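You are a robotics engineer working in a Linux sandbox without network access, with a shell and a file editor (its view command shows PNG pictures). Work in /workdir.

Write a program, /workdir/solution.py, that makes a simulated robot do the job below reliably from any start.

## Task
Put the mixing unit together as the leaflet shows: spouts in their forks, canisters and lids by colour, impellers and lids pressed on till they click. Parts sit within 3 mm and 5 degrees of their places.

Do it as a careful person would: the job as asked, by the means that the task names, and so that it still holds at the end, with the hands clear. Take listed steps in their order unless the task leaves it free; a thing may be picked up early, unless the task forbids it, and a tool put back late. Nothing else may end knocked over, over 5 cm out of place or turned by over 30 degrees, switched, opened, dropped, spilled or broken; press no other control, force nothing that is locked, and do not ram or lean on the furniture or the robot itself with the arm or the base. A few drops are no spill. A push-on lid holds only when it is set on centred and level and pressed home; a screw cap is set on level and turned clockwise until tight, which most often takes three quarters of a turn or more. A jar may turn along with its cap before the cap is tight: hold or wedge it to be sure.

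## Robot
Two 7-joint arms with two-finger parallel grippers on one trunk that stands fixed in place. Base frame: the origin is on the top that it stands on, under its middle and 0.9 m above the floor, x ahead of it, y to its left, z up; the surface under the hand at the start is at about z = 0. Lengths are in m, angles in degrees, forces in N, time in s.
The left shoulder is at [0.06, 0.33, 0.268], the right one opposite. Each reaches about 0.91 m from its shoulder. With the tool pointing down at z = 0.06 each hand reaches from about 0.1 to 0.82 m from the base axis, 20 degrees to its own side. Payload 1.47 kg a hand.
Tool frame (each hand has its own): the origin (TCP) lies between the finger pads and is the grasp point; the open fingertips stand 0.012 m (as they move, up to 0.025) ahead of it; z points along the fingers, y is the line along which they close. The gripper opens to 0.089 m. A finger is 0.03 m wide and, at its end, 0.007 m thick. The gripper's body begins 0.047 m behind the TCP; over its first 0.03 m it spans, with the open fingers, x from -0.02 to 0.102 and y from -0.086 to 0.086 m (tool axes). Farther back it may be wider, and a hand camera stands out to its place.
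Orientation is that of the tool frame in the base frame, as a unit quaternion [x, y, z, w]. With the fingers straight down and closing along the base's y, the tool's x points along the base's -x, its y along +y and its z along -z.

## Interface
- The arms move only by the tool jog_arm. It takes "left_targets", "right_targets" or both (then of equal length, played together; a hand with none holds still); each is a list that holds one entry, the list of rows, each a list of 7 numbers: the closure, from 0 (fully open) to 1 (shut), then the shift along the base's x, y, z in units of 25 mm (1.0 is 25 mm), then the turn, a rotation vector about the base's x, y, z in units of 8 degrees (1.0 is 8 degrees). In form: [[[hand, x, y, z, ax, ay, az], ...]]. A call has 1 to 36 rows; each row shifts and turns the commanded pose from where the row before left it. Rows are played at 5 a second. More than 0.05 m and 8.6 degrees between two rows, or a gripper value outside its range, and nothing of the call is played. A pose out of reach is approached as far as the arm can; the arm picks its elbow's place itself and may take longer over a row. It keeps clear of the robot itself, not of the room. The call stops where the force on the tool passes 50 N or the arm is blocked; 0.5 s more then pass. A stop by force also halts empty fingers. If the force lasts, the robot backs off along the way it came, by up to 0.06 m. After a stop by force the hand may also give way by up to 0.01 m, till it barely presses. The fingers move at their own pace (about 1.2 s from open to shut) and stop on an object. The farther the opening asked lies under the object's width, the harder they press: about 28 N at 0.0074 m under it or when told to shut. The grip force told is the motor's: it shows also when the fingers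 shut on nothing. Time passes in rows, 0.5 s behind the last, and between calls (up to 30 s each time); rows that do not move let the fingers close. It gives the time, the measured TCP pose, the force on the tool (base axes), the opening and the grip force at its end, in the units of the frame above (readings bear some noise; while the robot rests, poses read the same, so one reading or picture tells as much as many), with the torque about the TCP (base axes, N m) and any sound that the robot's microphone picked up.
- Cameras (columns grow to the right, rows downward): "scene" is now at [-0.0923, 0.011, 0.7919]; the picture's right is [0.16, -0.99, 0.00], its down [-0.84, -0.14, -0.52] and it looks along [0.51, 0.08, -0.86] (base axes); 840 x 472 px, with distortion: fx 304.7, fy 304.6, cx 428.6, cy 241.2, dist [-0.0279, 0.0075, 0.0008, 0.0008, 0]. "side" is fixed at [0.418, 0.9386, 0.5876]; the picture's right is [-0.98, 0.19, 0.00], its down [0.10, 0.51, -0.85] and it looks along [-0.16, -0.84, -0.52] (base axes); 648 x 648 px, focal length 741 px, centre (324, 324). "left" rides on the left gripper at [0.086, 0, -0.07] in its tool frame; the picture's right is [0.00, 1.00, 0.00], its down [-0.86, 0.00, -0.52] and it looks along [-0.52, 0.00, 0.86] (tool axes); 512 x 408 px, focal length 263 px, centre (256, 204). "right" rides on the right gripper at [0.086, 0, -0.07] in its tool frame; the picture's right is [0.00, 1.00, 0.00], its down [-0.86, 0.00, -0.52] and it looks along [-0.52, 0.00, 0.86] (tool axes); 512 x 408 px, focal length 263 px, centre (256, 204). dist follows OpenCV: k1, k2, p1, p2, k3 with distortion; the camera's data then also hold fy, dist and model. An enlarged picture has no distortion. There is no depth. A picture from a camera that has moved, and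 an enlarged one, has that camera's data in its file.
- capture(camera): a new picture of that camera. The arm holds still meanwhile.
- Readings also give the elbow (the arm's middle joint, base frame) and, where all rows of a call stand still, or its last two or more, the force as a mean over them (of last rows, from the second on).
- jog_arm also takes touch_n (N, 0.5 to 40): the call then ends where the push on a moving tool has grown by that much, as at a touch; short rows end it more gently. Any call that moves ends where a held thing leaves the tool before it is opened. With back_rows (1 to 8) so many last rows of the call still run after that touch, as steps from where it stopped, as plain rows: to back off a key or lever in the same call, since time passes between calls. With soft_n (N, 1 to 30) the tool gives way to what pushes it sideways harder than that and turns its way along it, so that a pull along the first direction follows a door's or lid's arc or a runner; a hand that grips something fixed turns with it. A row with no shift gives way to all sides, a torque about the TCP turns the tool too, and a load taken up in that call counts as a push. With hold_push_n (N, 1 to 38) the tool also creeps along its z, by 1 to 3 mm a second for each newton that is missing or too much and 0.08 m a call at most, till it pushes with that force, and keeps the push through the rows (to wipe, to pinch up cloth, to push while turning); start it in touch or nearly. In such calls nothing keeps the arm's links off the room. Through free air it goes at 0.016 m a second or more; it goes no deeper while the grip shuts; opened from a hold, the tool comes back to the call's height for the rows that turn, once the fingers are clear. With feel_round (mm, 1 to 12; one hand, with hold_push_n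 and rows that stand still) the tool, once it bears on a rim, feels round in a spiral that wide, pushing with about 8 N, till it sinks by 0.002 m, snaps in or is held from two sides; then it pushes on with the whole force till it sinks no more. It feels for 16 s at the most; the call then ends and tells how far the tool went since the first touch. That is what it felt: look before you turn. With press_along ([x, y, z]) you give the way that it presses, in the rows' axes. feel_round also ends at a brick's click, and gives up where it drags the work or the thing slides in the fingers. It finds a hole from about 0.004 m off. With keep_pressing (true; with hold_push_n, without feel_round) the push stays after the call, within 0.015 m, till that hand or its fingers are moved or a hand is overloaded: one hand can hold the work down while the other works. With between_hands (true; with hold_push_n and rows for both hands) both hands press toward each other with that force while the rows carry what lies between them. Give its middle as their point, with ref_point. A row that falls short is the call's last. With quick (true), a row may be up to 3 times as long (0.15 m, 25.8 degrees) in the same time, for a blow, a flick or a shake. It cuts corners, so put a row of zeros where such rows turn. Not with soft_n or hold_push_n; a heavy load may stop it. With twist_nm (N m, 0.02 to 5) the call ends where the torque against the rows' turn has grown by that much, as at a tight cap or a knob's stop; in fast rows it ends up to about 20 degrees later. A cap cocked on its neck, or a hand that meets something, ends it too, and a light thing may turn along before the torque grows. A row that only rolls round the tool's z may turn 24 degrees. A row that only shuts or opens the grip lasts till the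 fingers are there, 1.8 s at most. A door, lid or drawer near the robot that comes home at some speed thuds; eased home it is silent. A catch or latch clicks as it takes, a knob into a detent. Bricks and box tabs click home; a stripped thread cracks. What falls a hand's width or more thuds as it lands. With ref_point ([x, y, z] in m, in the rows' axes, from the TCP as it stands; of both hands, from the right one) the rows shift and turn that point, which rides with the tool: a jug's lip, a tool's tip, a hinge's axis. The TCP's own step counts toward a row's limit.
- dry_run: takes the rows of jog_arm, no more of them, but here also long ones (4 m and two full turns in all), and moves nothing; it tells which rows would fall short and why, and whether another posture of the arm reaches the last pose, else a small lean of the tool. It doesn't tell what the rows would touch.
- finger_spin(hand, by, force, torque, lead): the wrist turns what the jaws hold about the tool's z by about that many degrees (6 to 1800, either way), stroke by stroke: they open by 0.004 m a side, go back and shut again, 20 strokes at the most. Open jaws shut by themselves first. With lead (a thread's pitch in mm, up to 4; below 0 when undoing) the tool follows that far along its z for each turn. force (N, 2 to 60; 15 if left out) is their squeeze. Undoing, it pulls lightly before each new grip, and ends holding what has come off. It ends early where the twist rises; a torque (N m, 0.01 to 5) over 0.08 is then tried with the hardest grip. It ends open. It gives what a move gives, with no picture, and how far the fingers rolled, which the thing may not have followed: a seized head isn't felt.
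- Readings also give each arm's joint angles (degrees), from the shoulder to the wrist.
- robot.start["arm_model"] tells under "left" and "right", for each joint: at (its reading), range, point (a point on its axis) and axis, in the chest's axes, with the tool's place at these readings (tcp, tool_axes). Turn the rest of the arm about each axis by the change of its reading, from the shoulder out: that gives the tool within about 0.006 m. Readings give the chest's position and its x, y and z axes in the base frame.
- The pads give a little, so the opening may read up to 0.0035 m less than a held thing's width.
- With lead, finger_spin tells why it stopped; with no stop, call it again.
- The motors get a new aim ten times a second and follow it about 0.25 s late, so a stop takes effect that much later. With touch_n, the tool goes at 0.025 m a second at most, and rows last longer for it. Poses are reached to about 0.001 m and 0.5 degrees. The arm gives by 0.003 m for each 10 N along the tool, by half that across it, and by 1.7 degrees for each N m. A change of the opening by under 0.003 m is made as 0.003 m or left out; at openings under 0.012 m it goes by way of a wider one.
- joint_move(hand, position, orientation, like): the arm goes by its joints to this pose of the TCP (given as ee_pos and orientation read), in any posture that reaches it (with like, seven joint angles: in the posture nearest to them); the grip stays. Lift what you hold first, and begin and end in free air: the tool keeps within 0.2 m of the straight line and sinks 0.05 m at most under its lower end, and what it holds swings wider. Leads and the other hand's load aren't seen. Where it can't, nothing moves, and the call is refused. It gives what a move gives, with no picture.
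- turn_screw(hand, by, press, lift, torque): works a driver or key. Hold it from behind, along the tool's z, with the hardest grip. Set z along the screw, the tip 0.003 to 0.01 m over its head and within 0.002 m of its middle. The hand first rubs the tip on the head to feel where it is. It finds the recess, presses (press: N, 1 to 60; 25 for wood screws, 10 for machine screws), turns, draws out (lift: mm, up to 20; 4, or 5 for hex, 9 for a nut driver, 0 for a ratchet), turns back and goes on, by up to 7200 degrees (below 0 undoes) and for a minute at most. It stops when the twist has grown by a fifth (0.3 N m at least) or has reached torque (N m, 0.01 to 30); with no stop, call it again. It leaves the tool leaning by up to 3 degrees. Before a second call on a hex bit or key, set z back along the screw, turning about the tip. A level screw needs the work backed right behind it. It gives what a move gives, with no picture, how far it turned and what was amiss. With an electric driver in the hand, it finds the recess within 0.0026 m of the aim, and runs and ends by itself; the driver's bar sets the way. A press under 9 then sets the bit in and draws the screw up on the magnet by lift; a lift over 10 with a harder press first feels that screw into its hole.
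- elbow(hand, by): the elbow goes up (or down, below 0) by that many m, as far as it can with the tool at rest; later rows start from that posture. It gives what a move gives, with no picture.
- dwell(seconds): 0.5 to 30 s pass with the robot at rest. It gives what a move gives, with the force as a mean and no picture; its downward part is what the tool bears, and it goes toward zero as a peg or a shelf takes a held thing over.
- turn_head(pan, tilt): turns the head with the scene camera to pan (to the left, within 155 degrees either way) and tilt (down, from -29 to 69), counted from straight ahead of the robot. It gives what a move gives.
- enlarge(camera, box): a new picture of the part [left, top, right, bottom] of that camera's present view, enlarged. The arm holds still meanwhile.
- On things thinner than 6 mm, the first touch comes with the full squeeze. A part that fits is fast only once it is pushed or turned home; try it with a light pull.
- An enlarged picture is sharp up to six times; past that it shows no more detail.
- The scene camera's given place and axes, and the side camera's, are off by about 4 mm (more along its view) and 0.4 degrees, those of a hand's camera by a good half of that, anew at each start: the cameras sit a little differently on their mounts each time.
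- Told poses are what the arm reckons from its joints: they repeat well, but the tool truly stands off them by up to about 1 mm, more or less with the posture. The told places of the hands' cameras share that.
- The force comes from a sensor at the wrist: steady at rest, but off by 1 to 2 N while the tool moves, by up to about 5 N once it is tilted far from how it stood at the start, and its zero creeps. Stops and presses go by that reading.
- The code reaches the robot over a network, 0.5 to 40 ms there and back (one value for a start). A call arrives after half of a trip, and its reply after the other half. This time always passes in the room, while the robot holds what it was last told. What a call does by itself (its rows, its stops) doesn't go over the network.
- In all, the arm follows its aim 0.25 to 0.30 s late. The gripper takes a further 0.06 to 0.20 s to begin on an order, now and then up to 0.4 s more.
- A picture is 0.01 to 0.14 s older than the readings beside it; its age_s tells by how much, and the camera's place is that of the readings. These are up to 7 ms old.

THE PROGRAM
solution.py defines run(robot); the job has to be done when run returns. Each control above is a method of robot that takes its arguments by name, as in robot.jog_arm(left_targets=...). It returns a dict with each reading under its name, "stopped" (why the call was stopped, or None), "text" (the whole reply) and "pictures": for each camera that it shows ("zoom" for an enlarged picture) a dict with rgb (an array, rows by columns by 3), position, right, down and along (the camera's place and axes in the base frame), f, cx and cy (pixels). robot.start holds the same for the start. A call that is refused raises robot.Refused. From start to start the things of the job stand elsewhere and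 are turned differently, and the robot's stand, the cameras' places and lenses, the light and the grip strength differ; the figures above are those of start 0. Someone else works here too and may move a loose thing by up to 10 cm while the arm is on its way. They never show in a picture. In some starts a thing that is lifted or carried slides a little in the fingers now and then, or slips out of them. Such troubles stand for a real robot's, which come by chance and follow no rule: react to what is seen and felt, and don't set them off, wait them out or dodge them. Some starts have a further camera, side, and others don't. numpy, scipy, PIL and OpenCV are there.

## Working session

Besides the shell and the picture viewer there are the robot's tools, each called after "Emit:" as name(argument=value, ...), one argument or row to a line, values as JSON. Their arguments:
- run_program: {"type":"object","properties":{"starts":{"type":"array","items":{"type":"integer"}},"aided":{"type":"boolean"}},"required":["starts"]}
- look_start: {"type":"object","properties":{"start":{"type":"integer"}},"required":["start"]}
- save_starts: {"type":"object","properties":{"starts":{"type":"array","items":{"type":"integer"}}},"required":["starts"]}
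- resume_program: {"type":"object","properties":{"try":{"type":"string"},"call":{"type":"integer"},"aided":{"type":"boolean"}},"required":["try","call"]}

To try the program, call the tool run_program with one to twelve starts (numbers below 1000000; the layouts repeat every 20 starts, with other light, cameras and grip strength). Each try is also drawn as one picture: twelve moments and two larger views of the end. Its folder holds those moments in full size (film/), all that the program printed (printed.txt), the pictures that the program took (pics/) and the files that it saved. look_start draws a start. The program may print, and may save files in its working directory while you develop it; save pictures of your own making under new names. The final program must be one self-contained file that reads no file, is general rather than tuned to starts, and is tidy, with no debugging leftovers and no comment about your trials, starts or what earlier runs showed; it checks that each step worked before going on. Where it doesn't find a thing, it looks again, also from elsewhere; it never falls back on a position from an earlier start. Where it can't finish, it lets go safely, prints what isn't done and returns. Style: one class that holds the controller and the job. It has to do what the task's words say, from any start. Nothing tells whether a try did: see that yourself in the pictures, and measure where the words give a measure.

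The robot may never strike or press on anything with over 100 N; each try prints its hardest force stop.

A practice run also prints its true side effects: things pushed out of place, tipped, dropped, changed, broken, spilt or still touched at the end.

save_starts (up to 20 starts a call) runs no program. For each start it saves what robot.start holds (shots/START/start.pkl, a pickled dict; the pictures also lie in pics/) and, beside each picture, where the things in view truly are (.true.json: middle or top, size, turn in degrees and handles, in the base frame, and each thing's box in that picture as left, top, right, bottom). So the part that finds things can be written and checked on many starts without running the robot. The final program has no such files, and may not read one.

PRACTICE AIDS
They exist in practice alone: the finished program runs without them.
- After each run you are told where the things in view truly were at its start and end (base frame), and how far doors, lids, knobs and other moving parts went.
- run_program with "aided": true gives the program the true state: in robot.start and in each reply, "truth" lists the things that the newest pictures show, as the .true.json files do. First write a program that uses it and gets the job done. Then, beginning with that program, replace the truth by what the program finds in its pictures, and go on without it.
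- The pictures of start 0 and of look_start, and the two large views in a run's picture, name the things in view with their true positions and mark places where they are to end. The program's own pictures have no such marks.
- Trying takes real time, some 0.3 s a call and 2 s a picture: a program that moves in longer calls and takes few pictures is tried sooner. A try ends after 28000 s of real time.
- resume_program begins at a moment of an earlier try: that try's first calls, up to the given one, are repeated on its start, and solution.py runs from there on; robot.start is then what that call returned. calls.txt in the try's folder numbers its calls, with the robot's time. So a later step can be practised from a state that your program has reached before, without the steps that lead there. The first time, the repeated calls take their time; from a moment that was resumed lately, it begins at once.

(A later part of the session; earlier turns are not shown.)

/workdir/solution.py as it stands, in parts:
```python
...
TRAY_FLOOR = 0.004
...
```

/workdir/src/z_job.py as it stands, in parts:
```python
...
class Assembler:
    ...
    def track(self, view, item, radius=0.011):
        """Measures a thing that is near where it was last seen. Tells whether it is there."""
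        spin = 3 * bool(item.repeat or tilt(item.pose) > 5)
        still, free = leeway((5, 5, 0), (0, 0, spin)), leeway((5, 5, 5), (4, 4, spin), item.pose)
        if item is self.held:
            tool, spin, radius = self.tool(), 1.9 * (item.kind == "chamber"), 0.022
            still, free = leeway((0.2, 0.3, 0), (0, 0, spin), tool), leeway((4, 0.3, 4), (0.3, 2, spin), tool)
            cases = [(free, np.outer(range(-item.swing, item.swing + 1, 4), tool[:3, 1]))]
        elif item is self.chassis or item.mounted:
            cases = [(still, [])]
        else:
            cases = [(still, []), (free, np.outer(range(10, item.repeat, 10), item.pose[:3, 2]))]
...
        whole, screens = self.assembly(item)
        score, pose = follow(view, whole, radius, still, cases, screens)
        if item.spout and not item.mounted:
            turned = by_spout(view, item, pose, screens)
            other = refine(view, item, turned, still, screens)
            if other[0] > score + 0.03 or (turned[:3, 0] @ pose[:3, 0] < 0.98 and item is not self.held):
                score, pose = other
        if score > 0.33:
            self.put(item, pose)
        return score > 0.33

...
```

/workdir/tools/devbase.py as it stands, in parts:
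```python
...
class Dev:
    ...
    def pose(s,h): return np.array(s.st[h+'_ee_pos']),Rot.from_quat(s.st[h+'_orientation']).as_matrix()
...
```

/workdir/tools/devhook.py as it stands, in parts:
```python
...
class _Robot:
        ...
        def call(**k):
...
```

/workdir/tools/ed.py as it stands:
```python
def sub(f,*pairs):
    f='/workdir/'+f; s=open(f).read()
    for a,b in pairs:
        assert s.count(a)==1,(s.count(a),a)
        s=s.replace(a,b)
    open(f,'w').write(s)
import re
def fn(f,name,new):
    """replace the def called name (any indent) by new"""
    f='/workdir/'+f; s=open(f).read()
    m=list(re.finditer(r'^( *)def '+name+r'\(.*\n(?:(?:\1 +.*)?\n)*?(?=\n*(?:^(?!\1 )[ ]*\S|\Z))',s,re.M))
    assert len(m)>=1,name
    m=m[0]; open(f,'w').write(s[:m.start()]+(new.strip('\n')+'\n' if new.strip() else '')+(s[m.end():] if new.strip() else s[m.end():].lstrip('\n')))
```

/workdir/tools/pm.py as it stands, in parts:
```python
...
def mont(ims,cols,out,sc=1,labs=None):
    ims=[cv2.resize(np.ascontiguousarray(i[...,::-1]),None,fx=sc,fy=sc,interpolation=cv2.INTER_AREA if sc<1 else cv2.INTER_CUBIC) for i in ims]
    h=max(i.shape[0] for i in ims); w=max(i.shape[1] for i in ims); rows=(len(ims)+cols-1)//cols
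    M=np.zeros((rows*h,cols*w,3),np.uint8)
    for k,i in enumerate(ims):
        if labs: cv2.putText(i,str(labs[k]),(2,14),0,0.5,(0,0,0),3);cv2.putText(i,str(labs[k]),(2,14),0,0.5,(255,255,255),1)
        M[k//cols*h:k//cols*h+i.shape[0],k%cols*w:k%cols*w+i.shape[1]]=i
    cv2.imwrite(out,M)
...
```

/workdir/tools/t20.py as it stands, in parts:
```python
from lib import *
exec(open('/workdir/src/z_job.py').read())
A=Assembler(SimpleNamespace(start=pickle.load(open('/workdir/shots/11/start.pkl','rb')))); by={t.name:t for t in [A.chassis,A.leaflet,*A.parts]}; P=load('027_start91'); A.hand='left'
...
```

```bash
cd /workdir/tools; export OMP_NUM_THREADS=1; python - <<'E'
from ed import *
sub('src/z_job.py',('''            cases = [(still, []), (free, np.outer(range(10, item.repeat, 10), item.pose[:3, 2]))]
''','''            cases = [(still, []), (free, np.outer(range(10, item.repeat, 10), item.pose[:3, 2]))]
            if item.kind == "pan" and item.pose[2, 3] < 1.5 * TRAY_FLOOR:
                radius = 0.05  # Its long sides still match when it has been pushed far along them.
'''))
E
cd ..; cat tools/build.sh; tools/build.sh final; wc solution.py; python -m pyflakes solution.py; awk 'length>120' solution.py; grep -n "#" solution.py | grep -v -- "----"; grep -n -E "print|open\(" solution.py
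```

```text
#!/bin/bash
# build.sh [final]: concatenates src into solution.py (with dev hooks unless 'final')
cd /workdir
if [ "$1" = final ]; then cat src/*.py > solution.py; else cat src/*.py tools/devhook.py $1 > solution.py; fi
python -c "
import solution
solution.make_parts(solution.make_chassis()); solution.make_robot_base(); print('built')"; rm -rf __pycache__
built
 1723 10850 88720 solution.py
505:COLOURS = {  # hue in degrees, saturation in per cent, value
516:NEUTRAL = np.array([1.04, 1, 0.96])  # how grey looks in the slightly warm light that these bands are for
517:BLACK_LEVEL = (68, 80)  # and how bright the chassis's black deck looks in it
1219:                radius = 0.05  # Its long sides still match when it has been pushed far along them.
1545:        if abs(grip[2, 1]) > 0.7:  # A finger is under its foot, so it must nearly balance on its edge.
1691:                print(f"{part.name if part else 'survey'}: {setback}")
1715:            print("Not mounted:", ", ".join(part.name for part in self.parts if not part.mounted))
1719:            print(f"The hand is not clear: {setback}")
python3.13: No module named pyflakes
```

Emit:
run_program(
  starts=[120,121,122,123,125,128,129,133,134,136,138,139],
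)

```text
start 120: the program ran to its end; ended at 558 s after 392 calls; force stops 0; side effects: none; picture: runs/037_start120/film.png
truly, at the start (base frame, m): mixer chassis middle [0.222, 0.113, 0.063], turned 101.0 degrees; mixer drip pan middle [0.195, 0.36, 0.014], turned -90.0 degrees; blue whipper chamber middle [0.204, -0.08, 0.025], turned -90.0 degrees; white mixer funnel middle [0.293, -0.075, 0.023], turned -90.0 degrees; black steam cover middle [0.38, -0.075, 0.012], turned -90.0 degrees; green tea canister middle [0.306, 0.367, 0.039], turned 82.0 degrees; blue whipper chamber middle [0.204, -0.165, 0.025], turned -90.0 degrees; white mixer funnel middle [0.293, -0.162, 0.023], turned -90.0 degrees; black steam cover middle [0.38, -0.162, 0.012], turned -90.0 degrees; brown coffee canister middle [0.331, 0.293, 0.039], turned -90.0 degrees; red impeller middle [0.212, -0.255, 0.015], turned -45.0 degrees; green canister lid middle [0.36, -0.25, 0.012], turned -90.0 degrees; red impeller middle [0.265, -0.247, 0.015], turned -90.0 degrees; brown canister lid middle [0.317, 0.456, 0.012], turned 77.0 degrees; mixing unit leaflet middle [0.555, -0.18, 0.133], turned -90.0 degrees; yellow draining tray middle [0.28, -0.16, 0.006], turned -90.0 degrees
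truly, at the end (base frame, m): mixer chassis middle [0.222, 0.112, 0.063], turned 100.0 degrees; mixer drip pan middle [0.308, 0.127, 0.018], turned -80.0 degrees; blue whipper chamber middle [0.251, 0.168, 0.061], turned 100.0 degrees; white mixer funnel middle [0.231, 0.165, 0.093], turned -80.0 degrees; black steam cover middle [0.231, 0.165, 0.114], turned -99.0 degrees; green tea canister middle [0.192, 0.055, 0.151], turned 100.0 degrees; blue whipper chamber middle [0.269, 0.07, 0.061], turned 100.0 degrees; white mixer funnel middle [0.248, 0.066, 0.093], turned -154.0 degrees; black steam cover middle [0.248, 0.066, 0.114], turned -80.0 degrees; brown coffee canister middle [0.175, 0.153, 0.151], turned 100.0 degrees; red impeller middle [0.248, 0.066, 0.059], turned -65.0 degrees; green canister lid middle [0.168, 0.051, 0.188], turned -80.0 degrees; red impeller middle [0.231, 0.164, 0.059], turned 10.0 degrees; brown canister lid middle [0.151, 0.149, 0.188], turned 100.0 degrees; chai jug middle [0.25, 0.691, 0.05], turned 90.0 degrees; sugar cube middle [0.243, 0.836, 0.01], turned 90.0 degrees

start 121: the program ran to its end; ended at 603 s after 392 calls; force stops 1, the hardest at 74 N; side effects: none; picture: runs/037_start121/film.png
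truly, at the start (base frame, m): mixer chassis middle [0.32, 0.06, 0.063], turned -90.0 degrees; mixer drip pan middle [0.245, 0.31, 0.014], turned -90.0 degrees; blue whipper chamber middle [0.254, -0.13, 0.025], turned -90.0 degrees; white mixer funnel middle [0.343, -0.125, 0.023], turned -90.0 degrees; black steam cover middle [0.429, -0.112, 0.012], turned -27.0 degrees; green tea canister middle [0.381, 0.33, 0.039], turned -90.0 degrees; blue whipper chamber middle [0.231, -0.196, 0.025], turned 85.0 degrees; white mixer funnel middle [0.334, -0.22, 0.023], turned -2.0 degrees; black steam cover middle [0.43, -0.212, 0.012], turned -90.0 degrees; brown coffee canister middle [0.381, 0.243, 0.039], turned -90.0 degrees; red impeller middle [0.199, -0.3, 0.015], turned -113.0 degrees; green canister lid middle [0.41, -0.3, 0.012], turned -90.0 degrees; red impeller middle [0.319, -0.312, 0.015], turned 11.0 degrees; brown canister lid middle [0.366, 0.423, 0.012], turned 117.0 degrees; yellow draining tray middle [0.33, -0.21, 0.006], turned -90.0 degrees; samosa middle [0.57, 0.115, 0.032], turned 90.0 degrees
truly, at the end (base frame, m): mixer chassis middle [0.32, 0.06, 0.063], turned -90.0 degrees; mixer drip pan middle [0.232, 0.06, 0.018], turned 90.0 degrees; blue whipper chamber middle [0.281, 0.11, 0.061], turned -90.0 degrees; white mixer funnel middle [0.303, 0.011, 0.093], turned 87.0 degrees; black steam cover middle [0.302, 0.11, 0.114], turned 113.0 degrees; green tea canister middle [0.36, 0.111, 0.151], turned -90.0 degrees; blue whipper chamber middle [0.282, 0.01, 0.061], turned -89.0 degrees; white mixer funnel middle [0.303, 0.11, 0.093], turned 179.0 degrees; black steam cover middle [0.303, 0.011, 0.114], turned 91.0 degrees; brown coffee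 canister middle [0.36, 0.01, 0.151], turned -90.0 degrees; red impeller middle [0.302, 0.01, 0.059], turned 57.0 degrees; green canister lid middle [0.384, 0.111, 0.188], turned 90.0 degrees; red impeller middle [0.302, 0.11, 0.059], turned -167.0 degrees; brown canister lid middle [0.384, 0.01, 0.188], turned -90.0 degrees; chai jug middle [0.3, 0.641, 0.05], turned 90.0 degrees; sugar cube middle [0.293, 0.786, 0.01], turned 90.0 degrees
coffee funnel: stopped in row 8 (right hand): the force on the tool passed its limit at 74 N (the readings are from after the stop); the commanded pose is now the measured one

start 122: the program ran to its end; ended at 569 s after 386 calls; force stops 0; side effects: none; picture: runs/037_start122/film.png
truly, at the start (base frame, m): mixer chassis middle [0.271, 0.038, 0.063], turned -91.0 degrees; mixer drip pan middle [0.26, 0.402, 0.014], turned 180.0 degrees; blue whipper chamber middle [0.254, -0.13, 0.025], turned -90.0 degrees; white mixer funnel middle [0.343, -0.125, 0.023], turned -90.0 degrees; black steam cover middle [0.43, -0.125, 0.012], turned -90.0 degrees; green tea canister middle [0.312, 0.329, 0.039], turned 88.0 degrees; blue whipper chamber middle [0.211, -0.207, 0.025], turned -94.0 degrees; white mixer funnel middle [0.343, -0.212, 0.023], turned -90.0 degrees; black steam cover middle [0.443, -0.216, 0.012], turned 147.0 degrees; brown coffee canister middle [0.381, 0.243, 0.039], turned -90.0 degrees; red impeller middle [0.261, -0.309, 0.015], turned 134.0 degrees; green canister lid middle [0.41, -0.3, 0.012], turned -90.0 degrees; red impeller middle [0.331, -0.282, 0.015], turned -26.0 degrees; brown canister lid middle [0.405, 0.417, 0.012], turned -90.0 degrees; yellow draining tray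 middle [0.33, -0.21, 0.006], turned -90.0 degrees; samosa middle [0.57, 0.115, 0.032], turned 90.0 degrees
truly, at the end (base frame, m): mixer chassis middle [0.271, 0.038, 0.063], turned -91.0 degrees; mixer drip pan middle [0.183, 0.039, 0.018], turned 89.0 degrees; blue whipper chamber middle [0.233, 0.089, 0.061], turned -91.0 degrees; white mixer funnel middle [0.253, -0.01, 0.093], turned 139.0 degrees; black steam cover middle [0.254, 0.09, 0.114], turned 19.0 degrees; green tea canister middle [0.312, 0.088, 0.151], turned -91.0 degrees; blue whipper chamber middle [0.232, -0.011, 0.061], turned -91.0 degrees; white mixer funnel middle [0.253, 0.09, 0.093], turned 69.0 degrees; black steam cover middle [0.253, -0.011, 0.114], turned -63.0 degrees; brown coffee canister middle [0.31, -0.013, 0.151], turned -91.0 degrees; red impeller middle [0.254, 0.088, 0.059], turned 63.0 degrees; green canister lid middle [0.336, 0.087, 0.188], turned 89.0 degrees; red impeller middle [0.252, -0.012, 0.059], turned 153.0 degrees; brown canister lid middle [0.335, -0.013, 0.188], turned 89.0 degrees; chai jug middle [0.3, 0.641, 0.05], turned 90.0 degrees; sugar cube middle [0.293, 0.786, 0.01], turned 90.0 degrees

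start 123: the program ran to its end; ended at 747 s after 472 calls; force stops 0; side effects: none; picture: runs/037_start123/film.png
truly, at the start (base frame, m): mixer chassis middle [0.32, 0.21, 0.063], turned -90.0 degrees; mixer drip pan middle [0.258, 0.562, 0.014], turned -180.0 degrees; blue whipper chamber middle [0.254, 0.02, 0.025], turned -90.0 degrees; white mixer funnel middle [0.363, 0.041, 0.023], turned -50.0 degrees; black steam cover middle [0.452, 0.019, 0.013], turned -39.0 degrees; green tea canister middle [0.381, 0.48, 0.039], turned -90.0 degrees; blue whipper chamber middle [0.254, -0.065, 0.025], turned -90.0 degrees; white mixer funnel middle [0.343, -0.062, 0.023], turned -90.0 degrees; black steam cover middle [0.43, -0.062, 0.012], turned -90.0 degrees; brown coffee canister middle [0.381, 0.393, 0.039], turned -90.0 degrees; red impeller middle [0.207, -0.164, 0.015], turned -89.0 degrees; green canister lid middle [0.41, -0.15, 0.012], turned -90.0 degrees; red impeller middle [0.316, -0.131, 0.015], turned -130.0 degrees; brown canister lid middle [0.412, 0.578, 0.012], turned 100.0 degrees; mixing unit leaflet middle [0.605, -0.08, 0.133], turned -90.0 degrees; yellow canister tray middle [0.33, 0.48, 0.006], turned -90.0 degrees
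truly, at the end (base frame, m): mixer chassis middle [0.32, 0.21, 0.063], turned -90.0 degrees; mixer drip pan middle [0.231, 0.21, 0.018], turned 90.0 degrees; blue whipper chamber middle [0.282, 0.16, 0.061], turned -89.0 degrees; white mixer funnel middle [0.303, 0.161, 0.093], turned -79.0 degrees; black steam cover middle [0.303, 0.161, 0.114], turned 116.0 degrees; green tea canister middle [0.36, 0.26, 0.151], turned -90.0 degrees; blue whipper chamber middle [0.282, 0.26, 0.061], turned -90.0 degrees; white mixer funnel middle [0.304, 0.26, 0.093], turned 100.0 degrees; black steam cover middle [0.303, 0.26, 0.114], turned 81.0 degrees; brown coffee canister middle [0.359, 0.16, 0.151], turned -90.0 degrees; red impeller middle [0.302, 0.16, 0.059], turned 111.0 degrees; green canister lid middle [0.384, 0.26, 0.188], turned 90.0 degrees; red impeller middle [0.302, 0.26, 0.059], turned 71.0 degrees; brown canister lid middle [0.384, 0.16, 0.188], turned -90.0 degrees; chai jug middle [0.3, 0.791, 0.05], turned 90.0 degrees; yellow canister tray middle [0.33, 0.48, 0.006], turned -90.0 degrees
coffee canister: it slipped out of the fingers
tea lid: the arm fell short
tea lid: the arm fell short
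tea lid: the arm fell short
tea lid: the arm fell short
tea lid: the arm fell short
tea lid: the arm fell short
tea lid: the arm fell short

start 125: the program ran to its end; ended at 634 s after 415 calls; force stops 0; side effects: none; picture: runs/037_start125/film.png
truly, at the start (base frame, m): mixer chassis middle [0.27, 0.11, 0.063], turned -90.0 degrees; mixer drip pan middle [0.195, 0.36, 0.014], turned -90.0 degrees; blue whipper chamber middle [0.204, -0.08, 0.025], turned -90.0 degrees; white mixer funnel middle [0.293, -0.075, 0.023], turned -90.0 degrees; black steam cover middle [0.38, -0.075, 0.012], turned -90.0 degrees; green tea canister middle [0.33, 0.38, 0.039], turned -90.0 degrees; blue whipper chamber middle [0.204, -0.165, 0.025], turned -90.0 degrees; white mixer funnel middle [0.293, -0.162, 0.023], turned -90.0 degrees; black steam cover middle [0.38, -0.162, 0.012], turned -90.0 degrees; brown coffee canister middle [0.331, 0.293, 0.039], turned -90.0 degrees; red impeller middle [0.174, -0.254, 0.015], turned -145.0 degrees; green canister lid middle [0.36, -0.25, 0.012], turned -90.0 degrees; red impeller middle [0.265, -0.247, 0.015], turned -90.0 degrees; brown canister lid middle [0.355, 0.467, 0.012], turned -90.0 degrees; mixing unit leaflet middle [0.555, -0.18, 0.133], turned -90.0 degrees; samosa middle [0.52, 0.165, 0.032], turned 90.0 degrees
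truly, at the end (base frame, m): mixer chassis middle [0.27, 0.11, 0.063], turned -90.0 degrees; mixer drip pan middle [0.183, 0.111, 0.018], turned 90.0 degrees; blue whipper chamber middle [0.232, 0.059, 0.061], turned -90.0 degrees; white mixer funnel middle [0.253, 0.06, 0.093], turned 71.0 degrees; black steam cover middle [0.253, 0.061, 0.114], turned 20.0 degrees; green tea canister middle [0.31, 0.161, 0.151], turned -90.0 degrees; blue whipper chamber middle [0.232, 0.16, 0.061], turned -90.0 degrees; white mixer funnel middle [0.253, 0.161, 0.093], turned 80.0 degrees; black steam cover middle [0.253, 0.16, 0.114], turned 70.0 degrees; brown coffee canister middle [0.31, 0.06, 0.151], turned -90.0 degrees; red impeller middle [0.252, 0.06, 0.059], turned -15.0 degrees; green canister lid middle [0.335, 0.161, 0.188], turned 90.0 degrees; red impeller middle [0.252, 0.16, 0.059], turned 166.0 degrees; brown canister lid middle [0.335, 0.06, 0.188], turned 90.0 degrees; chai jug middle [0.25, 0.691, 0.05], turned 90.0 degrees; sugar cube middle [0.243, 0.836, 0.01], turned 90.0 degrees
tea impeller: it is not where it was

start 128: the program ran to its end; ended at 615 s after 404 calls; force stops 0; side effects: none; picture: runs/037_start128/film.png
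truly, at the start (base frame, m): mixer chassis middle [0.32, 0.16, 0.063], turned -90.0 degrees; mixer drip pan middle [0.245, 0.41, 0.014], turned -90.0 degrees; blue whipper chamber middle [0.244, -0.009, 0.025], turned -125.0 degrees; white mixer funnel middle [0.355, -0.013, 0.023], turned 105.0 degrees; black steam cover middle [0.43, -0.025, 0.012], turned -90.0 degrees; green tea canister middle [0.38, 0.43, 0.039], turned -90.0 degrees; blue whipper chamber middle [0.254, -0.115, 0.025], turned -90.0 degrees; white mixer funnel middle [0.343, -0.112, 0.023], turned -90.0 degrees; black steam cover middle [0.43, -0.112, 0.012], turned -90.0 degrees; brown coffee canister middle [0.381, 0.343, 0.039], turned -90.0 degrees; red impeller middle [0.239, -0.175, 0.015], turned -45.0 degrees; green canister lid middle [0.41, -0.2, 0.012], turned -90.0 degrees; red impeller middle [0.315, -0.197, 0.015], turned -90.0 degrees; brown canister lid middle [0.405, 0.517, 0.012], turned -90.0 degrees; yellow draining tray middle [0.33, -0.11, 0.006], turned -90.0 degrees; mixing unit leaflet middle [0.605, -0.13, 0.133], turned -90.0 degrees
truly, at the end (base frame, m): mixer chassis middle [0.32, 0.16, 0.063], turned -90.0 degrees; mixer drip pan middle [0.232, 0.159, 0.018], turned -90.0 degrees; blue whipper chamber middle [0.282, 0.11, 0.061], turned -89.0 degrees; white mixer funnel middle [0.303, 0.11, 0.093], turned 157.0 degrees; black steam cover middle [0.301, 0.211, 0.114], turned 90.0 degrees; green tea canister middle [0.359, 0.21, 0.151], turned -90.0 degrees; blue whipper chamber middle [0.281, 0.211, 0.061], turned -90.0 degrees; white mixer funnel middle [0.302, 0.211, 0.093], turned 90.0 degrees; black steam cover middle [0.303, 0.11, 0.114], turned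 21.0 degrees; brown coffee canister middle [0.36, 0.11, 0.151], turned -90.0 degrees; red impeller middle [0.302, 0.11, 0.059], turned 135.0 degrees; green canister lid middle [0.384, 0.21, 0.188], turned 91.0 degrees; red impeller middle [0.302, 0.21, 0.059], turned 19.0 degrees; brown canister lid middle [0.384, 0.11, 0.188], turned 90.0 degrees; chai jug middle [0.3, 0.741, 0.05], turned 90.0 degrees; sugar cube middle [0.293, 0.886, 0.01], turned 90.0 degrees
tea canister: something is in the fingers' way

start 129: the program ran to its end; ended at 576 s after 391 calls; force stops 0; side effects: none; picture: runs/037_start129/film.png
truly, at the start (base frame, m): mixer chassis middle [0.372, 0.109, 0.063], turned 178.0 degrees; mixer drip pan middle [0.245, 0.36, 0.014], turned -90.0 degrees; blue whipper chamber middle [0.254, -0.08, 0.025], turned -90.0 degrees; white mixer funnel middle [0.343, -0.075, 0.023], turned -90.0 degrees; black steam cover middle [0.43, -0.075, 0.012], turned -90.0 degrees; green tea canister middle [0.381, 0.38, 0.039], turned -90.0 degrees; blue whipper chamber middle [0.254, -0.165, 0.025], turned -90.0 degrees; white mixer funnel middle [0.343, -0.162, 0.023], turned -90.0 degrees; black steam cover middle [0.427, -0.144, 0.012], turned -91.0 degrees; brown coffee canister middle [0.381, 0.293, 0.039], turned -90.0 degrees; red impeller middle [0.204, -0.255, 0.015], turned 107.0 degrees; green canister lid middle [0.41, -0.25, 0.012], turned -90.0 degrees; red impeller middle [0.253, -0.229, 0.015], turned 179.0 degrees; brown canister lid middle [0.366, 0.465, 0.012], turned -59.0 degrees; yellow draining tray middle [0.33, -0.16, 0.006], turned -90.0 degrees; mixing unit leaflet middle [0.605, -0.18, 0.133], turned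 -90.0 degrees
truly, at the end (base frame, m): mixer chassis middle [0.372, 0.109, 0.063], turned 178.0 degrees; mixer drip pan middle [0.375, 0.197, 0.018], turned -2.0 degrees; blue whipper chamber middle [0.424, 0.146, 0.061], turned 179.0 degrees; white mixer funnel middle [0.324, 0.129, 0.093], turned 129.0 degrees; black steam cover middle [0.324, 0.129, 0.114], turned 47.0 degrees; green tea canister middle [0.421, 0.068, 0.151], turned 178.0 degrees; blue whipper chamber middle [0.324, 0.149, 0.061], turned 178.0 degrees; white mixer funnel middle [0.424, 0.126, 0.093], turned -20.0 degrees; black steam cover middle [0.424, 0.126, 0.114], turned -62.0 degrees; brown coffee canister middle [0.321, 0.072, 0.151], turned 178.0 degrees; red impeller middle [0.323, 0.129, 0.059], turned -165.0 degrees; green canister lid middle [0.42, 0.044, 0.188], turned -2.0 degrees; red impeller middle [0.423, 0.125, 0.059], turned -101.0 degrees; brown canister lid middle [0.32, 0.047, 0.188], turned -2.0 degrees; chai jug middle [0.3, 0.691, 0.05], turned 90.0 degrees; sugar bowl middle [0.28, 0.85, 0.019], turned 90.0 degrees

start 133: the program ran to its end; ended at 612 s after 414 calls; force stops 0; side effects: none; picture: runs/037_start133/film.png
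truly, at the start (base frame, m): mixer chassis middle [0.27, 0.06, 0.063], turned -90.0 degrees; mixer drip pan middle [0.166, 0.308, 0.014], turned 87.0 degrees; blue whipper chamber middle [0.176, -0.107, 0.025], turned -114.0 degrees; white mixer funnel middle [0.293, -0.125, 0.023], turned -90.0 degrees; black steam cover middle [0.38, -0.125, 0.012], turned -90.0 degrees; green tea canister middle [0.331, 0.33, 0.039], turned -90.0 degrees; blue whipper chamber middle [0.204, -0.215, 0.025], turned -90.0 degrees; white mixer funnel middle [0.293, -0.212, 0.023], turned -90.0 degrees; black steam cover middle [0.38, -0.212, 0.012], turned -90.0 degrees; brown coffee canister middle [0.331, 0.243, 0.039], turned -90.0 degrees; red impeller middle [0.152, -0.297, 0.015], turned -61.0 degrees; green canister lid middle [0.36, -0.3, 0.012], turned -90.0 degrees; red impeller middle [0.24, -0.292, 0.015], turned 165.0 degrees; brown canister lid middle [0.277, 0.417, 0.012], turned -51.0 degrees; samosa middle [0.52, 0.115, 0.032], turned 90.0 degrees; samosa middle [0.58, 0.115, 0.032], turned -90.0 degrees
truly, at the end (base frame, m): mixer chassis middle [0.27, 0.06, 0.063], turned -90.0 degrees; mixer drip pan middle [0.182, 0.06, 0.018], turned -91.0 degrees; blue whipper chamber middle [0.231, 0.011, 0.061], turned -90.0 degrees; white mixer funnel middle [0.251, 0.011, 0.093], turned 70.0 degrees; black steam cover middle [0.252, 0.111, 0.114], turned 20.0 degrees; green tea canister middle [0.31, 0.11, 0.151], turned -90.0 degrees; blue whipper chamber middle [0.231, 0.111, 0.061], turned -90.0 degrees; white mixer funnel middle [0.252, 0.11, 0.093], turned 20.0 degrees; black steam cover middle [0.251, 0.012, 0.114], turned 90.0 degrees; brown coffee canister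 middle [0.309, 0.01, 0.151], turned -90.0 degrees; red impeller middle [0.251, 0.01, 0.059], turned 79.0 degrees; green canister lid middle [0.334, 0.11, 0.188], turned 90.0 degrees; red impeller middle [0.252, 0.11, 0.059], turned -55.0 degrees; brown canister lid middle [0.334, 0.009, 0.188], turned 89.0 degrees; chai jug middle [0.25, 0.641, 0.05], turned 90.0 degrees; sugar cube middle [0.243, 0.786, 0.01], turned 90.0 degrees

start 134: the program ran to its end; ended at 580 s after 384 calls; force stops 0; side effects: none; picture: runs/037_start134/film.png
truly, at the start (base frame, m): mixer chassis middle [0.32, 0.06, 0.063], turned -90.0 degrees; mixer drip pan middle [0.245, 0.31, 0.014], turned -90.0 degrees; blue whipper chamber middle [0.208, -0.111, 0.025], turned -137.0 degrees; white mixer funnel middle [0.353, -0.121, 0.023], turned 81.0 degrees; black steam cover middle [0.439, -0.108, 0.012], turned -173.0 degrees; green tea canister middle [0.381, 0.33, 0.039], turned -90.0 degrees; blue whipper chamber middle [0.208, -0.223, 0.025], turned -174.0 degrees; white mixer funnel middle [0.343, -0.212, 0.023], turned -90.0 degrees; black steam cover middle [0.43, -0.212, 0.012], turned -90.0 degrees; brown coffee canister middle [0.366, 0.229, 0.039], turned -87.0 degrees; red impeller middle [0.221, -0.313, 0.015], turned 84.0 degrees; green canister lid middle [0.41, -0.3, 0.012], turned -90.0 degrees; red impeller middle [0.315, -0.297, 0.015], turned -90.0 degrees; brown canister lid middle [0.405, 0.417, 0.012], turned -90.0 degrees; samosa middle [0.57, 0.115, 0.032], turned 90.0 degrees; samosa middle [0.63, 0.115, 0.032], turned -90.0 degrees
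truly, at the end (base frame, m): mixer chassis middle [0.32, 0.06, 0.063], turned -90.0 degrees; mixer drip pan middle [0.232, 0.06, 0.018], turned 90.0 degrees; blue whipper chamber middle [0.281, 0.11, 0.061], turned -90.0 degrees; white mixer funnel middle [0.302, 0.011, 0.093], turned -129.0 degrees; black steam cover middle [0.302, 0.011, 0.114], turned -44.0 degrees; green tea canister middle [0.36, 0.111, 0.151], turned -90.0 degrees; blue whipper chamber middle [0.281, 0.011, 0.061], turned -90.0 degrees; white mixer funnel middle [0.302, 0.11, 0.093], turned 20.0 degrees; black steam cover middle [0.302, 0.11, 0.114], turned 90.0 degrees; brown coffee canister middle [0.36, 0.01, 0.151], turned -90.0 degrees; red impeller middle [0.302, 0.01, 0.059], turned -118.0 degrees; green canister lid middle [0.385, 0.111, 0.188], turned 90.0 degrees; red impeller middle [0.302, 0.11, 0.059], turned 90.0 degrees; brown canister lid middle [0.385, 0.01, 0.188], turned 90.0 degrees; chai jug middle [0.3, 0.641, 0.05], turned 90.0 degrees; sugar cube middle [0.293, 0.786, 0.01], turned 90.0 degrees

start 136: the program ran to its end; ended at 6542 s after 1745 calls; force stops 0; side effects: none; picture: runs/037_start136/film.png
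truly, at the start (base frame, m): mixer chassis middle [0.27, 0.16, 0.063], turned -90.0 degrees; mixer drip pan middle [0.184, 0.432, 0.014], turned -90.0 degrees; blue whipper chamber middle [0.204, -0.03, 0.025], turned -90.0 degrees; white mixer funnel middle [0.293, -0.025, 0.023], turned -90.0 degrees; black steam cover middle [0.38, -0.025, 0.012], turned -90.0 degrees; green tea canister middle [0.331, 0.43, 0.039], turned -90.0 degrees; blue whipper chamber middle [0.204, -0.115, 0.025], turned -90.0 degrees; white mixer funnel middle [0.293, -0.112, 0.023], turned -90.0 degrees; black steam cover middle [0.38, -0.112, 0.012], turned -90.0 degrees; brown coffee canister middle [0.331, 0.343, 0.039], turned -90.0 degrees; red impeller middle [0.19, -0.197, 0.015], turned -90.0 degrees; green canister lid middle [0.36, -0.2, 0.012], turned -90.0 degrees; red impeller middle [0.265, -0.197, 0.015], turned -90.0 degrees; brown canister lid middle [0.355, 0.517, 0.012], turned -90.0 degrees; mixing unit leaflet middle [0.555, -0.13, 0.133], turned -90.0 degrees; yellow draining tray middle [0.28, -0.11, 0.006], turned -90.0 degrees
truly, at the end (base frame, m): mixer chassis middle [0.27, 0.16, 0.063], turned -90.0 degrees; mixer drip pan middle [0.182, 0.16, 0.018], turned 90.0 degrees; blue whipper chamber middle [0.231, 0.21, 0.061], turned -90.0 degrees; white mixer funnel middle [0.254, 0.11, 0.093], turned 95.0 degrees; black steam cover middle [0.254, 0.109, 0.114], turned 100.0 degrees; green tea canister middle [0.31, 0.21, 0.151], turned -90.0 degrees; blue whipper chamber middle [0.232, 0.11, 0.061], turned -90.0 degrees; white mixer funnel middle [0.252, 0.21, 0.093], turned 70.0 degrees; black steam cover middle [0.252, 0.21, 0.114], turned 70.0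 degrees; brown coffee canister middle [0.31, 0.109, 0.151], turned -90.0 degrees; red impeller middle [0.252, 0.11, 0.059], turned 102.0 degrees; green canister lid middle [0.334, 0.21, 0.188], turned 90.0 degrees; red impeller middle [0.252, 0.21, 0.059], turned 109.0 degrees; brown canister lid middle [0.328, 0.156, 0.136], turned 90.0 degrees; chai jug middle [0.25, 0.741, 0.05], turned 90.0 degrees; chai glass middle [0.477, 0.676, 0.048], turned 90.0 degrees
pan: it slipped out of the fingers
coffee lid: it slipped out of the fingers
coffee lid: it is not to be seen
coffee lid: it is not to be seen
coffee lid: it is not to be seen
coffee lid: it is not to be seen
coffee lid: it is not to be seen
coffee lid: it is not to be seen
coffee lid: it is not to be seen
Not mounted: coffee lid

start 138: the program ran to its end; ended at 4892 s after 1424 calls; force stops 0; side effects: spilled 47 ml or g; something was spilt; picture: runs/037_start138/film.png
truly, at the start (base frame, m): mixer chassis middle [0.27, 0.11, 0.063], turned -90.0 degrees; mixer drip pan middle [0.195, 0.36, 0.014], turned -90.0 degrees; blue whipper chamber middle [0.204, -0.08, 0.025], turned -90.0 degrees; white mixer funnel middle [0.293, -0.075, 0.023], turned -90.0 degrees; black steam cover middle [0.38, -0.075, 0.012], turned -90.0 degrees; green tea canister middle [0.331, 0.38, 0.039], turned -90.0 degrees; blue whipper chamber middle [0.204, -0.165, 0.025], turned -90.0 degrees; white mixer funnel middle [0.301, -0.148, 0.023], turned 173.0 degrees; black steam cover middle [0.396, -0.157, 0.012], turned 122.0 degrees; brown coffee canister middle [0.356, 0.297, 0.039], turned 92.0 degrees; red impeller middle [0.172, -0.248, 0.015], turned -75.0 degrees; green canister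 lid middle [0.36, -0.25, 0.012], turned -90.0 degrees; red impeller middle [0.25, -0.262, 0.015], turned -53.0 degrees; brown canister lid middle [0.355, 0.467, 0.012], turned -90.0 degrees; mixing unit leaflet middle [0.555, -0.18, 0.133], turned -90.0 degrees; yellow draining tray middle [0.28, -0.16, 0.006], turned -90.0 degrees
truly, at the end (base frame, m): mixer chassis middle [0.27, 0.11, 0.063], turned -90.0 degrees; mixer drip pan middle [0.182, 0.11, 0.018], turned 90.0 degrees; blue whipper chamber middle [0.232, 0.16, 0.061], turned -90.0 degrees; white mixer funnel middle [0.252, 0.061, 0.093], turned 70.0 degrees; black steam cover middle [0.253, 0.161, 0.114], turned 19.0 degrees; green tea canister middle [0.309, 0.161, 0.151], turned -90.0 degrees; blue whipper chamber middle [0.231, 0.061, 0.061], turned -90.0 degrees; white mixer funnel middle [0.253, 0.161, 0.093], turned -68.0 degrees; black steam cover middle [0.252, 0.061, 0.114], turned -128.0 degrees; brown coffee canister middle [0.309, 0.06, 0.151], turned -90.0 degrees; red impeller middle [0.252, 0.16, 0.059], turned 125.0 degrees; green canister lid middle [0.334, 0.161, 0.188], turned 90.0 degrees; red impeller middle [0.252, 0.06, 0.059], turned -133.0 degrees; brown canister lid middle [0.465, 0.316, 0.008], turned -1.0 degrees; chai jug middle [0.25, 0.691, 0.05], turned 90.0 degrees; sugar cube middle [0.243, 0.836, 0.01], turned 90.0 degrees
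pan: it slipped out of the fingers
coffee lid: it slipped out of the fingers
coffee lid: something is in the fingers' way
coffee lid: it is not to be seen
coffee lid: it is not to be seen
coffee lid: it is not to be seen
coffee lid: it is not to be seen
coffee lid: it is not to be seen
coffee lid: it is not to be seen
Not mounted: coffee lid

start 139: the program ran to its end; ended at 576 s after 382 calls; force stops 0; side effects: none; picture: runs/037_start139/film.png
truly, at the start (base frame, m): mixer chassis middle [0.27, 0.06, 0.063], turned -90.0 degrees; mixer drip pan middle [0.185, 0.377, 0.014], turned -97.0 degrees; blue whipper chamber middle [0.194, -0.118, 0.025], turned -36.0 degrees; white mixer funnel middle [0.293, -0.125, 0.023], turned -90.0 degrees; black steam cover middle [0.393, -0.122, 0.012], turned 173.0 degrees; green tea canister middle [0.331, 0.33, 0.039], turned -90.0 degrees; blue whipper chamber middle [0.204, -0.215, 0.025], turned -90.0 degrees; white mixer funnel middle [0.293, -0.212, 0.023], turned -90.0 degrees; black steam cover middle [0.384, -0.229, 0.012], turned 84.0 degrees; brown coffee canister middle [0.331, 0.243, 0.039], turned -90.0 degrees; red impeller middle [0.15, -0.273, 0.015], turned 136.0 degrees; green canister lid middle [0.36, -0.3, 0.012], turned -90.0 degrees; red impeller middle [0.232, -0.306, 0.015], turned -66.0 degrees; brown canister lid middle [0.316, 0.431, 0.012], turned 81.0 degrees; mixing unit leaflet middle [0.555, -0.23, 0.133], turned -90.0 degrees; samosa middle [0.52, 0.115, 0.032], turned 90.0 degrees
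truly, at the end (base frame, m): mixer chassis middle [0.27, 0.06, 0.063], turned -90.0 degrees; mixer drip pan middle [0.182, 0.06, 0.018], turned -90.0 degrees; blue whipper chamber middle [0.231, 0.01, 0.061], turned -90.0 degrees; white mixer funnel middle [0.252, 0.01, 0.093], turned 70.0 degrees; black steam cover middle [0.252, 0.01, 0.114], turned -42.0 degrees; green tea canister middle [0.309, 0.11, 0.151], turned -90.0 degrees; blue whipper chamber middle [0.231, 0.11, 0.061], turned -90.0 degrees; white mixer funnel middle [0.252, 0.11, 0.093], turned 71.0 degrees; black steam cover middle [0.253, 0.111, 0.114], turned -156.0 degrees; brown coffee canister middle [0.31, 0.009, 0.151], turned -90.0 degrees; red impeller middle [0.252, 0.01, 0.059], turned -74.0 degrees; green canister lid middle [0.334, 0.11, 0.188], turned 90.0 degrees; red impeller middle [0.252, 0.11, 0.059], turned 107.0 degrees; brown canister lid middle [0.334, 0.009, 0.188], turned -90.0 degrees; chai jug middle [0.25, 0.641, 0.05], turned 90.0 degrees; sugar cube middle [0.243, 0.786, 0.01], turned 90.0 degrees
```

```bash
cd /workdir; cp -r src tmp/src_037; ls runs/037_start138 runs/037_start138/film; ls runs/037_start138/pics | head -5; grep -n -i -E "left the tool|stop" runs/037_start138/calls.txt | head -5 | cut -c1-250; sed -n 100,103p runs/037_start138/calls.txt | cut -c1-300
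```

```text
runs/037_start138:
calls.txt
film
film.png
pics
printed.txt
solution.py

runs/037_start138/film:
00_0s.png
01_81s.png
02_195s.png
03_383s.png
04_746s.png
05_1065s.png
06_1686s.png
07_2352s.png
08_3071s.png
09_3590s.png
10_4248s.png
11_4892s.png
000_left.json
000_left.png
000_right.json
000_right.png
000_scene.json
100 195.2 s dry_run
101 196.4 s jog_arm
102 196.4 s enlarge
103 198.8 s elbow
```

View /workdir/runs/037_start138/film.png

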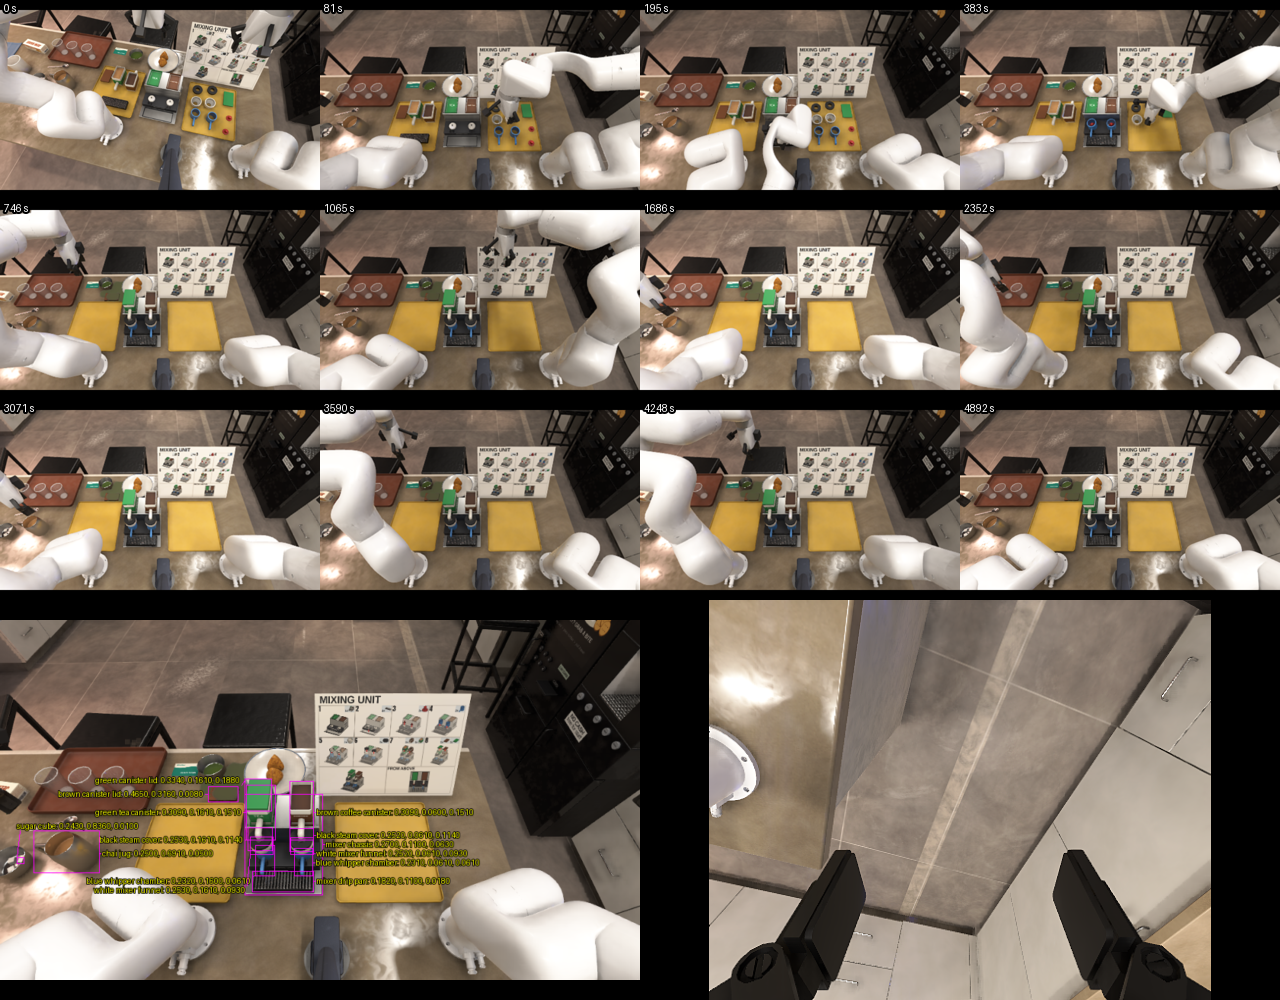

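```bash
cd /workdir; awk '$2>600 && $2<800 {printf "%s:%s:%s ", $1,$2,substr($4,1,3)}' runs/037_start138/calls.txt; echo; ls runs/037_start138/pics | sed -n 200,203p; cat runs/037_start138/pics/$(ls runs/037_start138/pics | grep json | sed -n 100p); cat tools/pm.py | head -20
```

```text
382:600.3:jog 383:601.1:jog 384:602.9:jog 385:603.6:jog 386:604.4:jog 387:605.1:jog 388:605.9:jog 389:606.6:jog 390:607.4:jog 391:617.0:jog 392:618.2:jog 393:618.2:dry 394:620.8:jog 395:620.8:enl 396:622.4:jog 397:625.6:jog 398:625.6:enl 399:627.5:jog 400:627.6:enl 401:628.3:dry 402:629.5:jog 403:629.5:dry 404:633.8:jog 405:633.8:dry 406:635.0:jog 407:635.0:dry 408:639.6:jog 409:639.6:enl 410:640.0:dry 411:641.6:jog 412:641.6:enl 413:641.7:dry 414:645.4:jog 415:645.5:enl 416:645.5:dry 417:649.2:jog 418:649.3:enl 419:649.3:dry 420:653.1:jog 421:653.1:enl 422:661.1:dry 423:667.1:jog 424:667.1:enl 425:667.2:dry 426:670.9:jog 427:670.9:enl 428:671.0:dry 429:674.7:jog 430:674.7:enl 431:684.8:jog 432:684.8:dry 433:690.7:jog 434:690.8:enl 435:693.1:jog 436:695.1:jog 437:697.2:jog 438:697.2:dry 439:698.6:jog 440:698.6:dry 441:701.5:jog 442:701.5:enl 443:701.8:dry 444:704.3:jog 445:704.3:enl 446:704.4:dry 447:708.1:jog 448:708.1:enl 449:708.2:dry 450:711.9:jog 451:712.0:enl 452:712.0:dry 453:715.7:jog 454:715.8:enl 455:745.8:dry 456:752.5:jog 457:752.6:enl 458:752.6:dry 459:756.4:jog 460:756.4:enl 461:756.4:dry 462:760.2:jog 463:760.2:enl 464:788.5:dry 465:794.2:jog 466:794.3:enl 467:794.3:dry 468:794.3:dry 469:794.3:dry 470:794.4:dry 471:794.4:dry 
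1245_zoom.png
1252_zoom.json
1252_zoom.png
1255_zoom.json
{"position": [-0.1374, 0.4974, 0.3438], "right": [-0.2303, 0.9732, -0.0033], "down": [0.8326, 0.1988, 0.5169], "along": [0.5037, 0.1163, -0.856], "f": 269.0, "cx": 256.5, "cy": 204.5, "age_s": 0.042}import sys, cv2, numpy as np, pickle
def mont(ims,cols,out,sc=1,labs=None):
    ims=[cv2.resize(np.ascontiguousarray(i[...,::-1]),None,fx=sc,fy=sc,interpolation=cv2.INTER_AREA if sc<1 else cv2.INTER_CUBIC) for i in ims]
    h=max(i.shape[0] for i in ims); w=max(i.shape[1] for i in ims); rows=(len(ims)+cols-1)//cols
    M=np.zeros((rows*h,cols*w,3),np.uint8)
    for k,i in enumerate(ims):
        if labs: cv2.putText(i,str(labs[k]),(2,14),0,0.5,(0,0,0),3);cv2.putText(i,str(labs[k]),(2,14),0,0.5,(255,255,255),1)
        M[k//cols*h:k//cols*h+i.shape[0],k%cols*w:k%cols*w+i.shape[1]]=i
    cv2.imwrite(out,M)
if __name__=='__main__':
    P=pickle.load(open(sys.argv[1],'rb')); out=sys.argv[2]; cols=int(sys.argv[3]); sc=float(sys.argv[4]); sel=sys.argv[5:]
    I=[i for s in sel for i,p in enumerate(P) if p['tag']==s or str(i)==s or s=='all']
    mont([P[i]['rgb'] for i in I],cols,out,sc,[f"{i} {P[i]['tag']}" for i in I])
```

```bash
cd /workdir/tools; cat > raw.py <<'E'
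# raw.py run cols scale call,call...: montage of raw pictures by call number
import sys,cv2
from pm import mont
ks=sys.argv[4].split(',')
mont([cv2.imread(f'/workdir/runs/{sys.argv[1]}/pics/{int(k):03d}_zoom.png')[...,::-1] for k in ks],int(sys.argv[2]),'/workdir/tmp/m.png',float(sys.argv[3]),ks)
E
python raw.py 037_start138 4 0.65 409,415,424,427,430,434,442,445
```

```text
[ WARN:0@0.015] global loadsave.cpp:275 findDecoder imread_('/workdir/runs/037_start138/pics/415_zoom.png'): can't open/read file: check file path/integrity
Traceback (most recent call last):
  File "/workdir/tools/raw.py", line 5, in <module>
    mont([cv2.imread(f'/workdir/runs/{sys.argv[1]}/pics/{int(k):03d}_zoom.png')[...,::-1] for k in ks],int(sys.argv[2]),'/workdir/tmp/m.png',float(sys.argv[3]),ks)
          ~~~~~~~~~~~~~~~~~~~~~~~~~~~~~~~~~~~~~~~~~~~~~~~~~~~~~~~~~~~~~~~~~~~~~^^^^^^^^^^
TypeError: 'NoneType' object is not subscriptable
```

View /workdir/tmp/m.png

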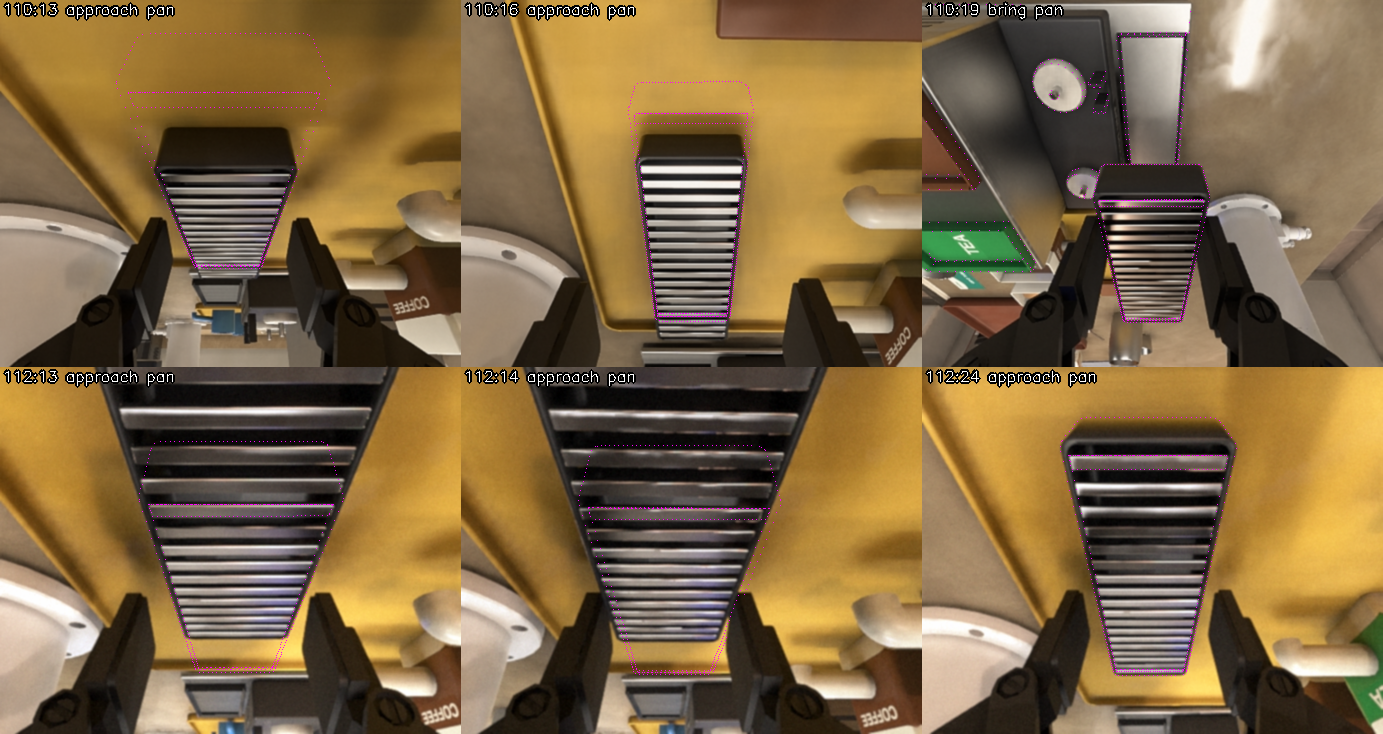

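```bash
cd /workdir; for s in 138 136; do ls runs/037_start$s/pics | grep zoom.png | cut -d_ -f1 | sort -n | awk '$1>380 && $1<500' | tr '\n' ' '; echo; done; cd tools; python raw.py 037_start138 4 0.65 $(ls ../runs/037_start138/pics | grep zoom.png | cut -d_ -f1 | sort -n | awk '$1>405' | head -8 | paste -sd,)
```

```text
383 385 390 392 399 404 407 409 414 417 423 439 443 445 454 457 460 463 466 470 473 476 480 489 492 495 498 
386 391 394 396 403 405 411 417 420 422 427 429 435 452 455 457 465 468 471 474 477 480 484 487 491 494 497 
```

View /workdir/tmp/m.png

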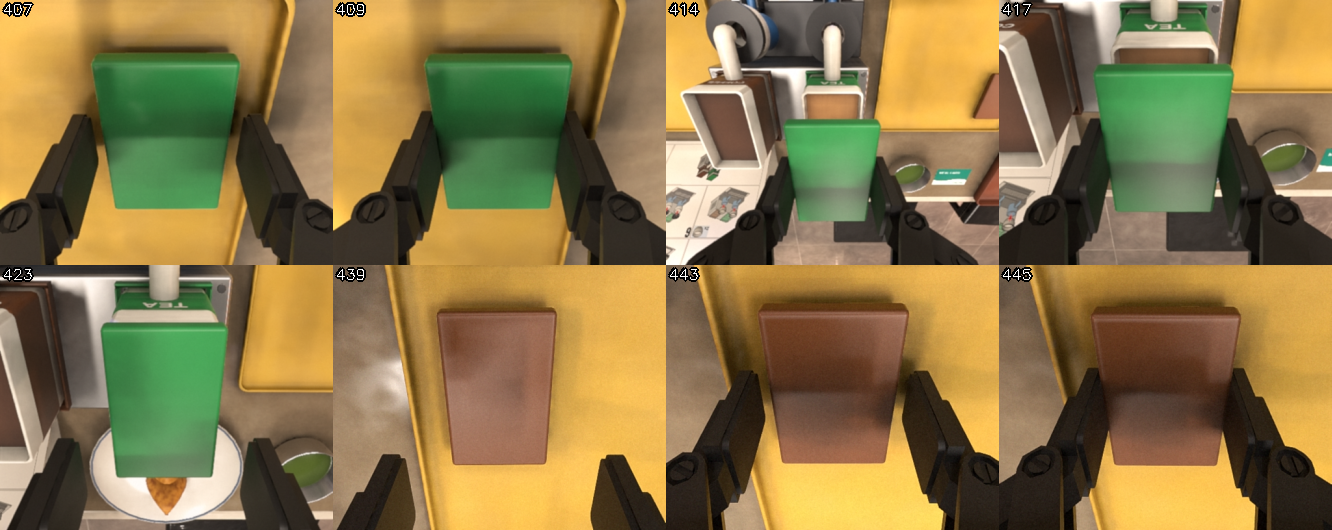

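```bash
cd /workdir/tools; python raw.py 037_start138 4 0.65 454,460,470,473,476,480,489,492
```

```text
(no output)
```

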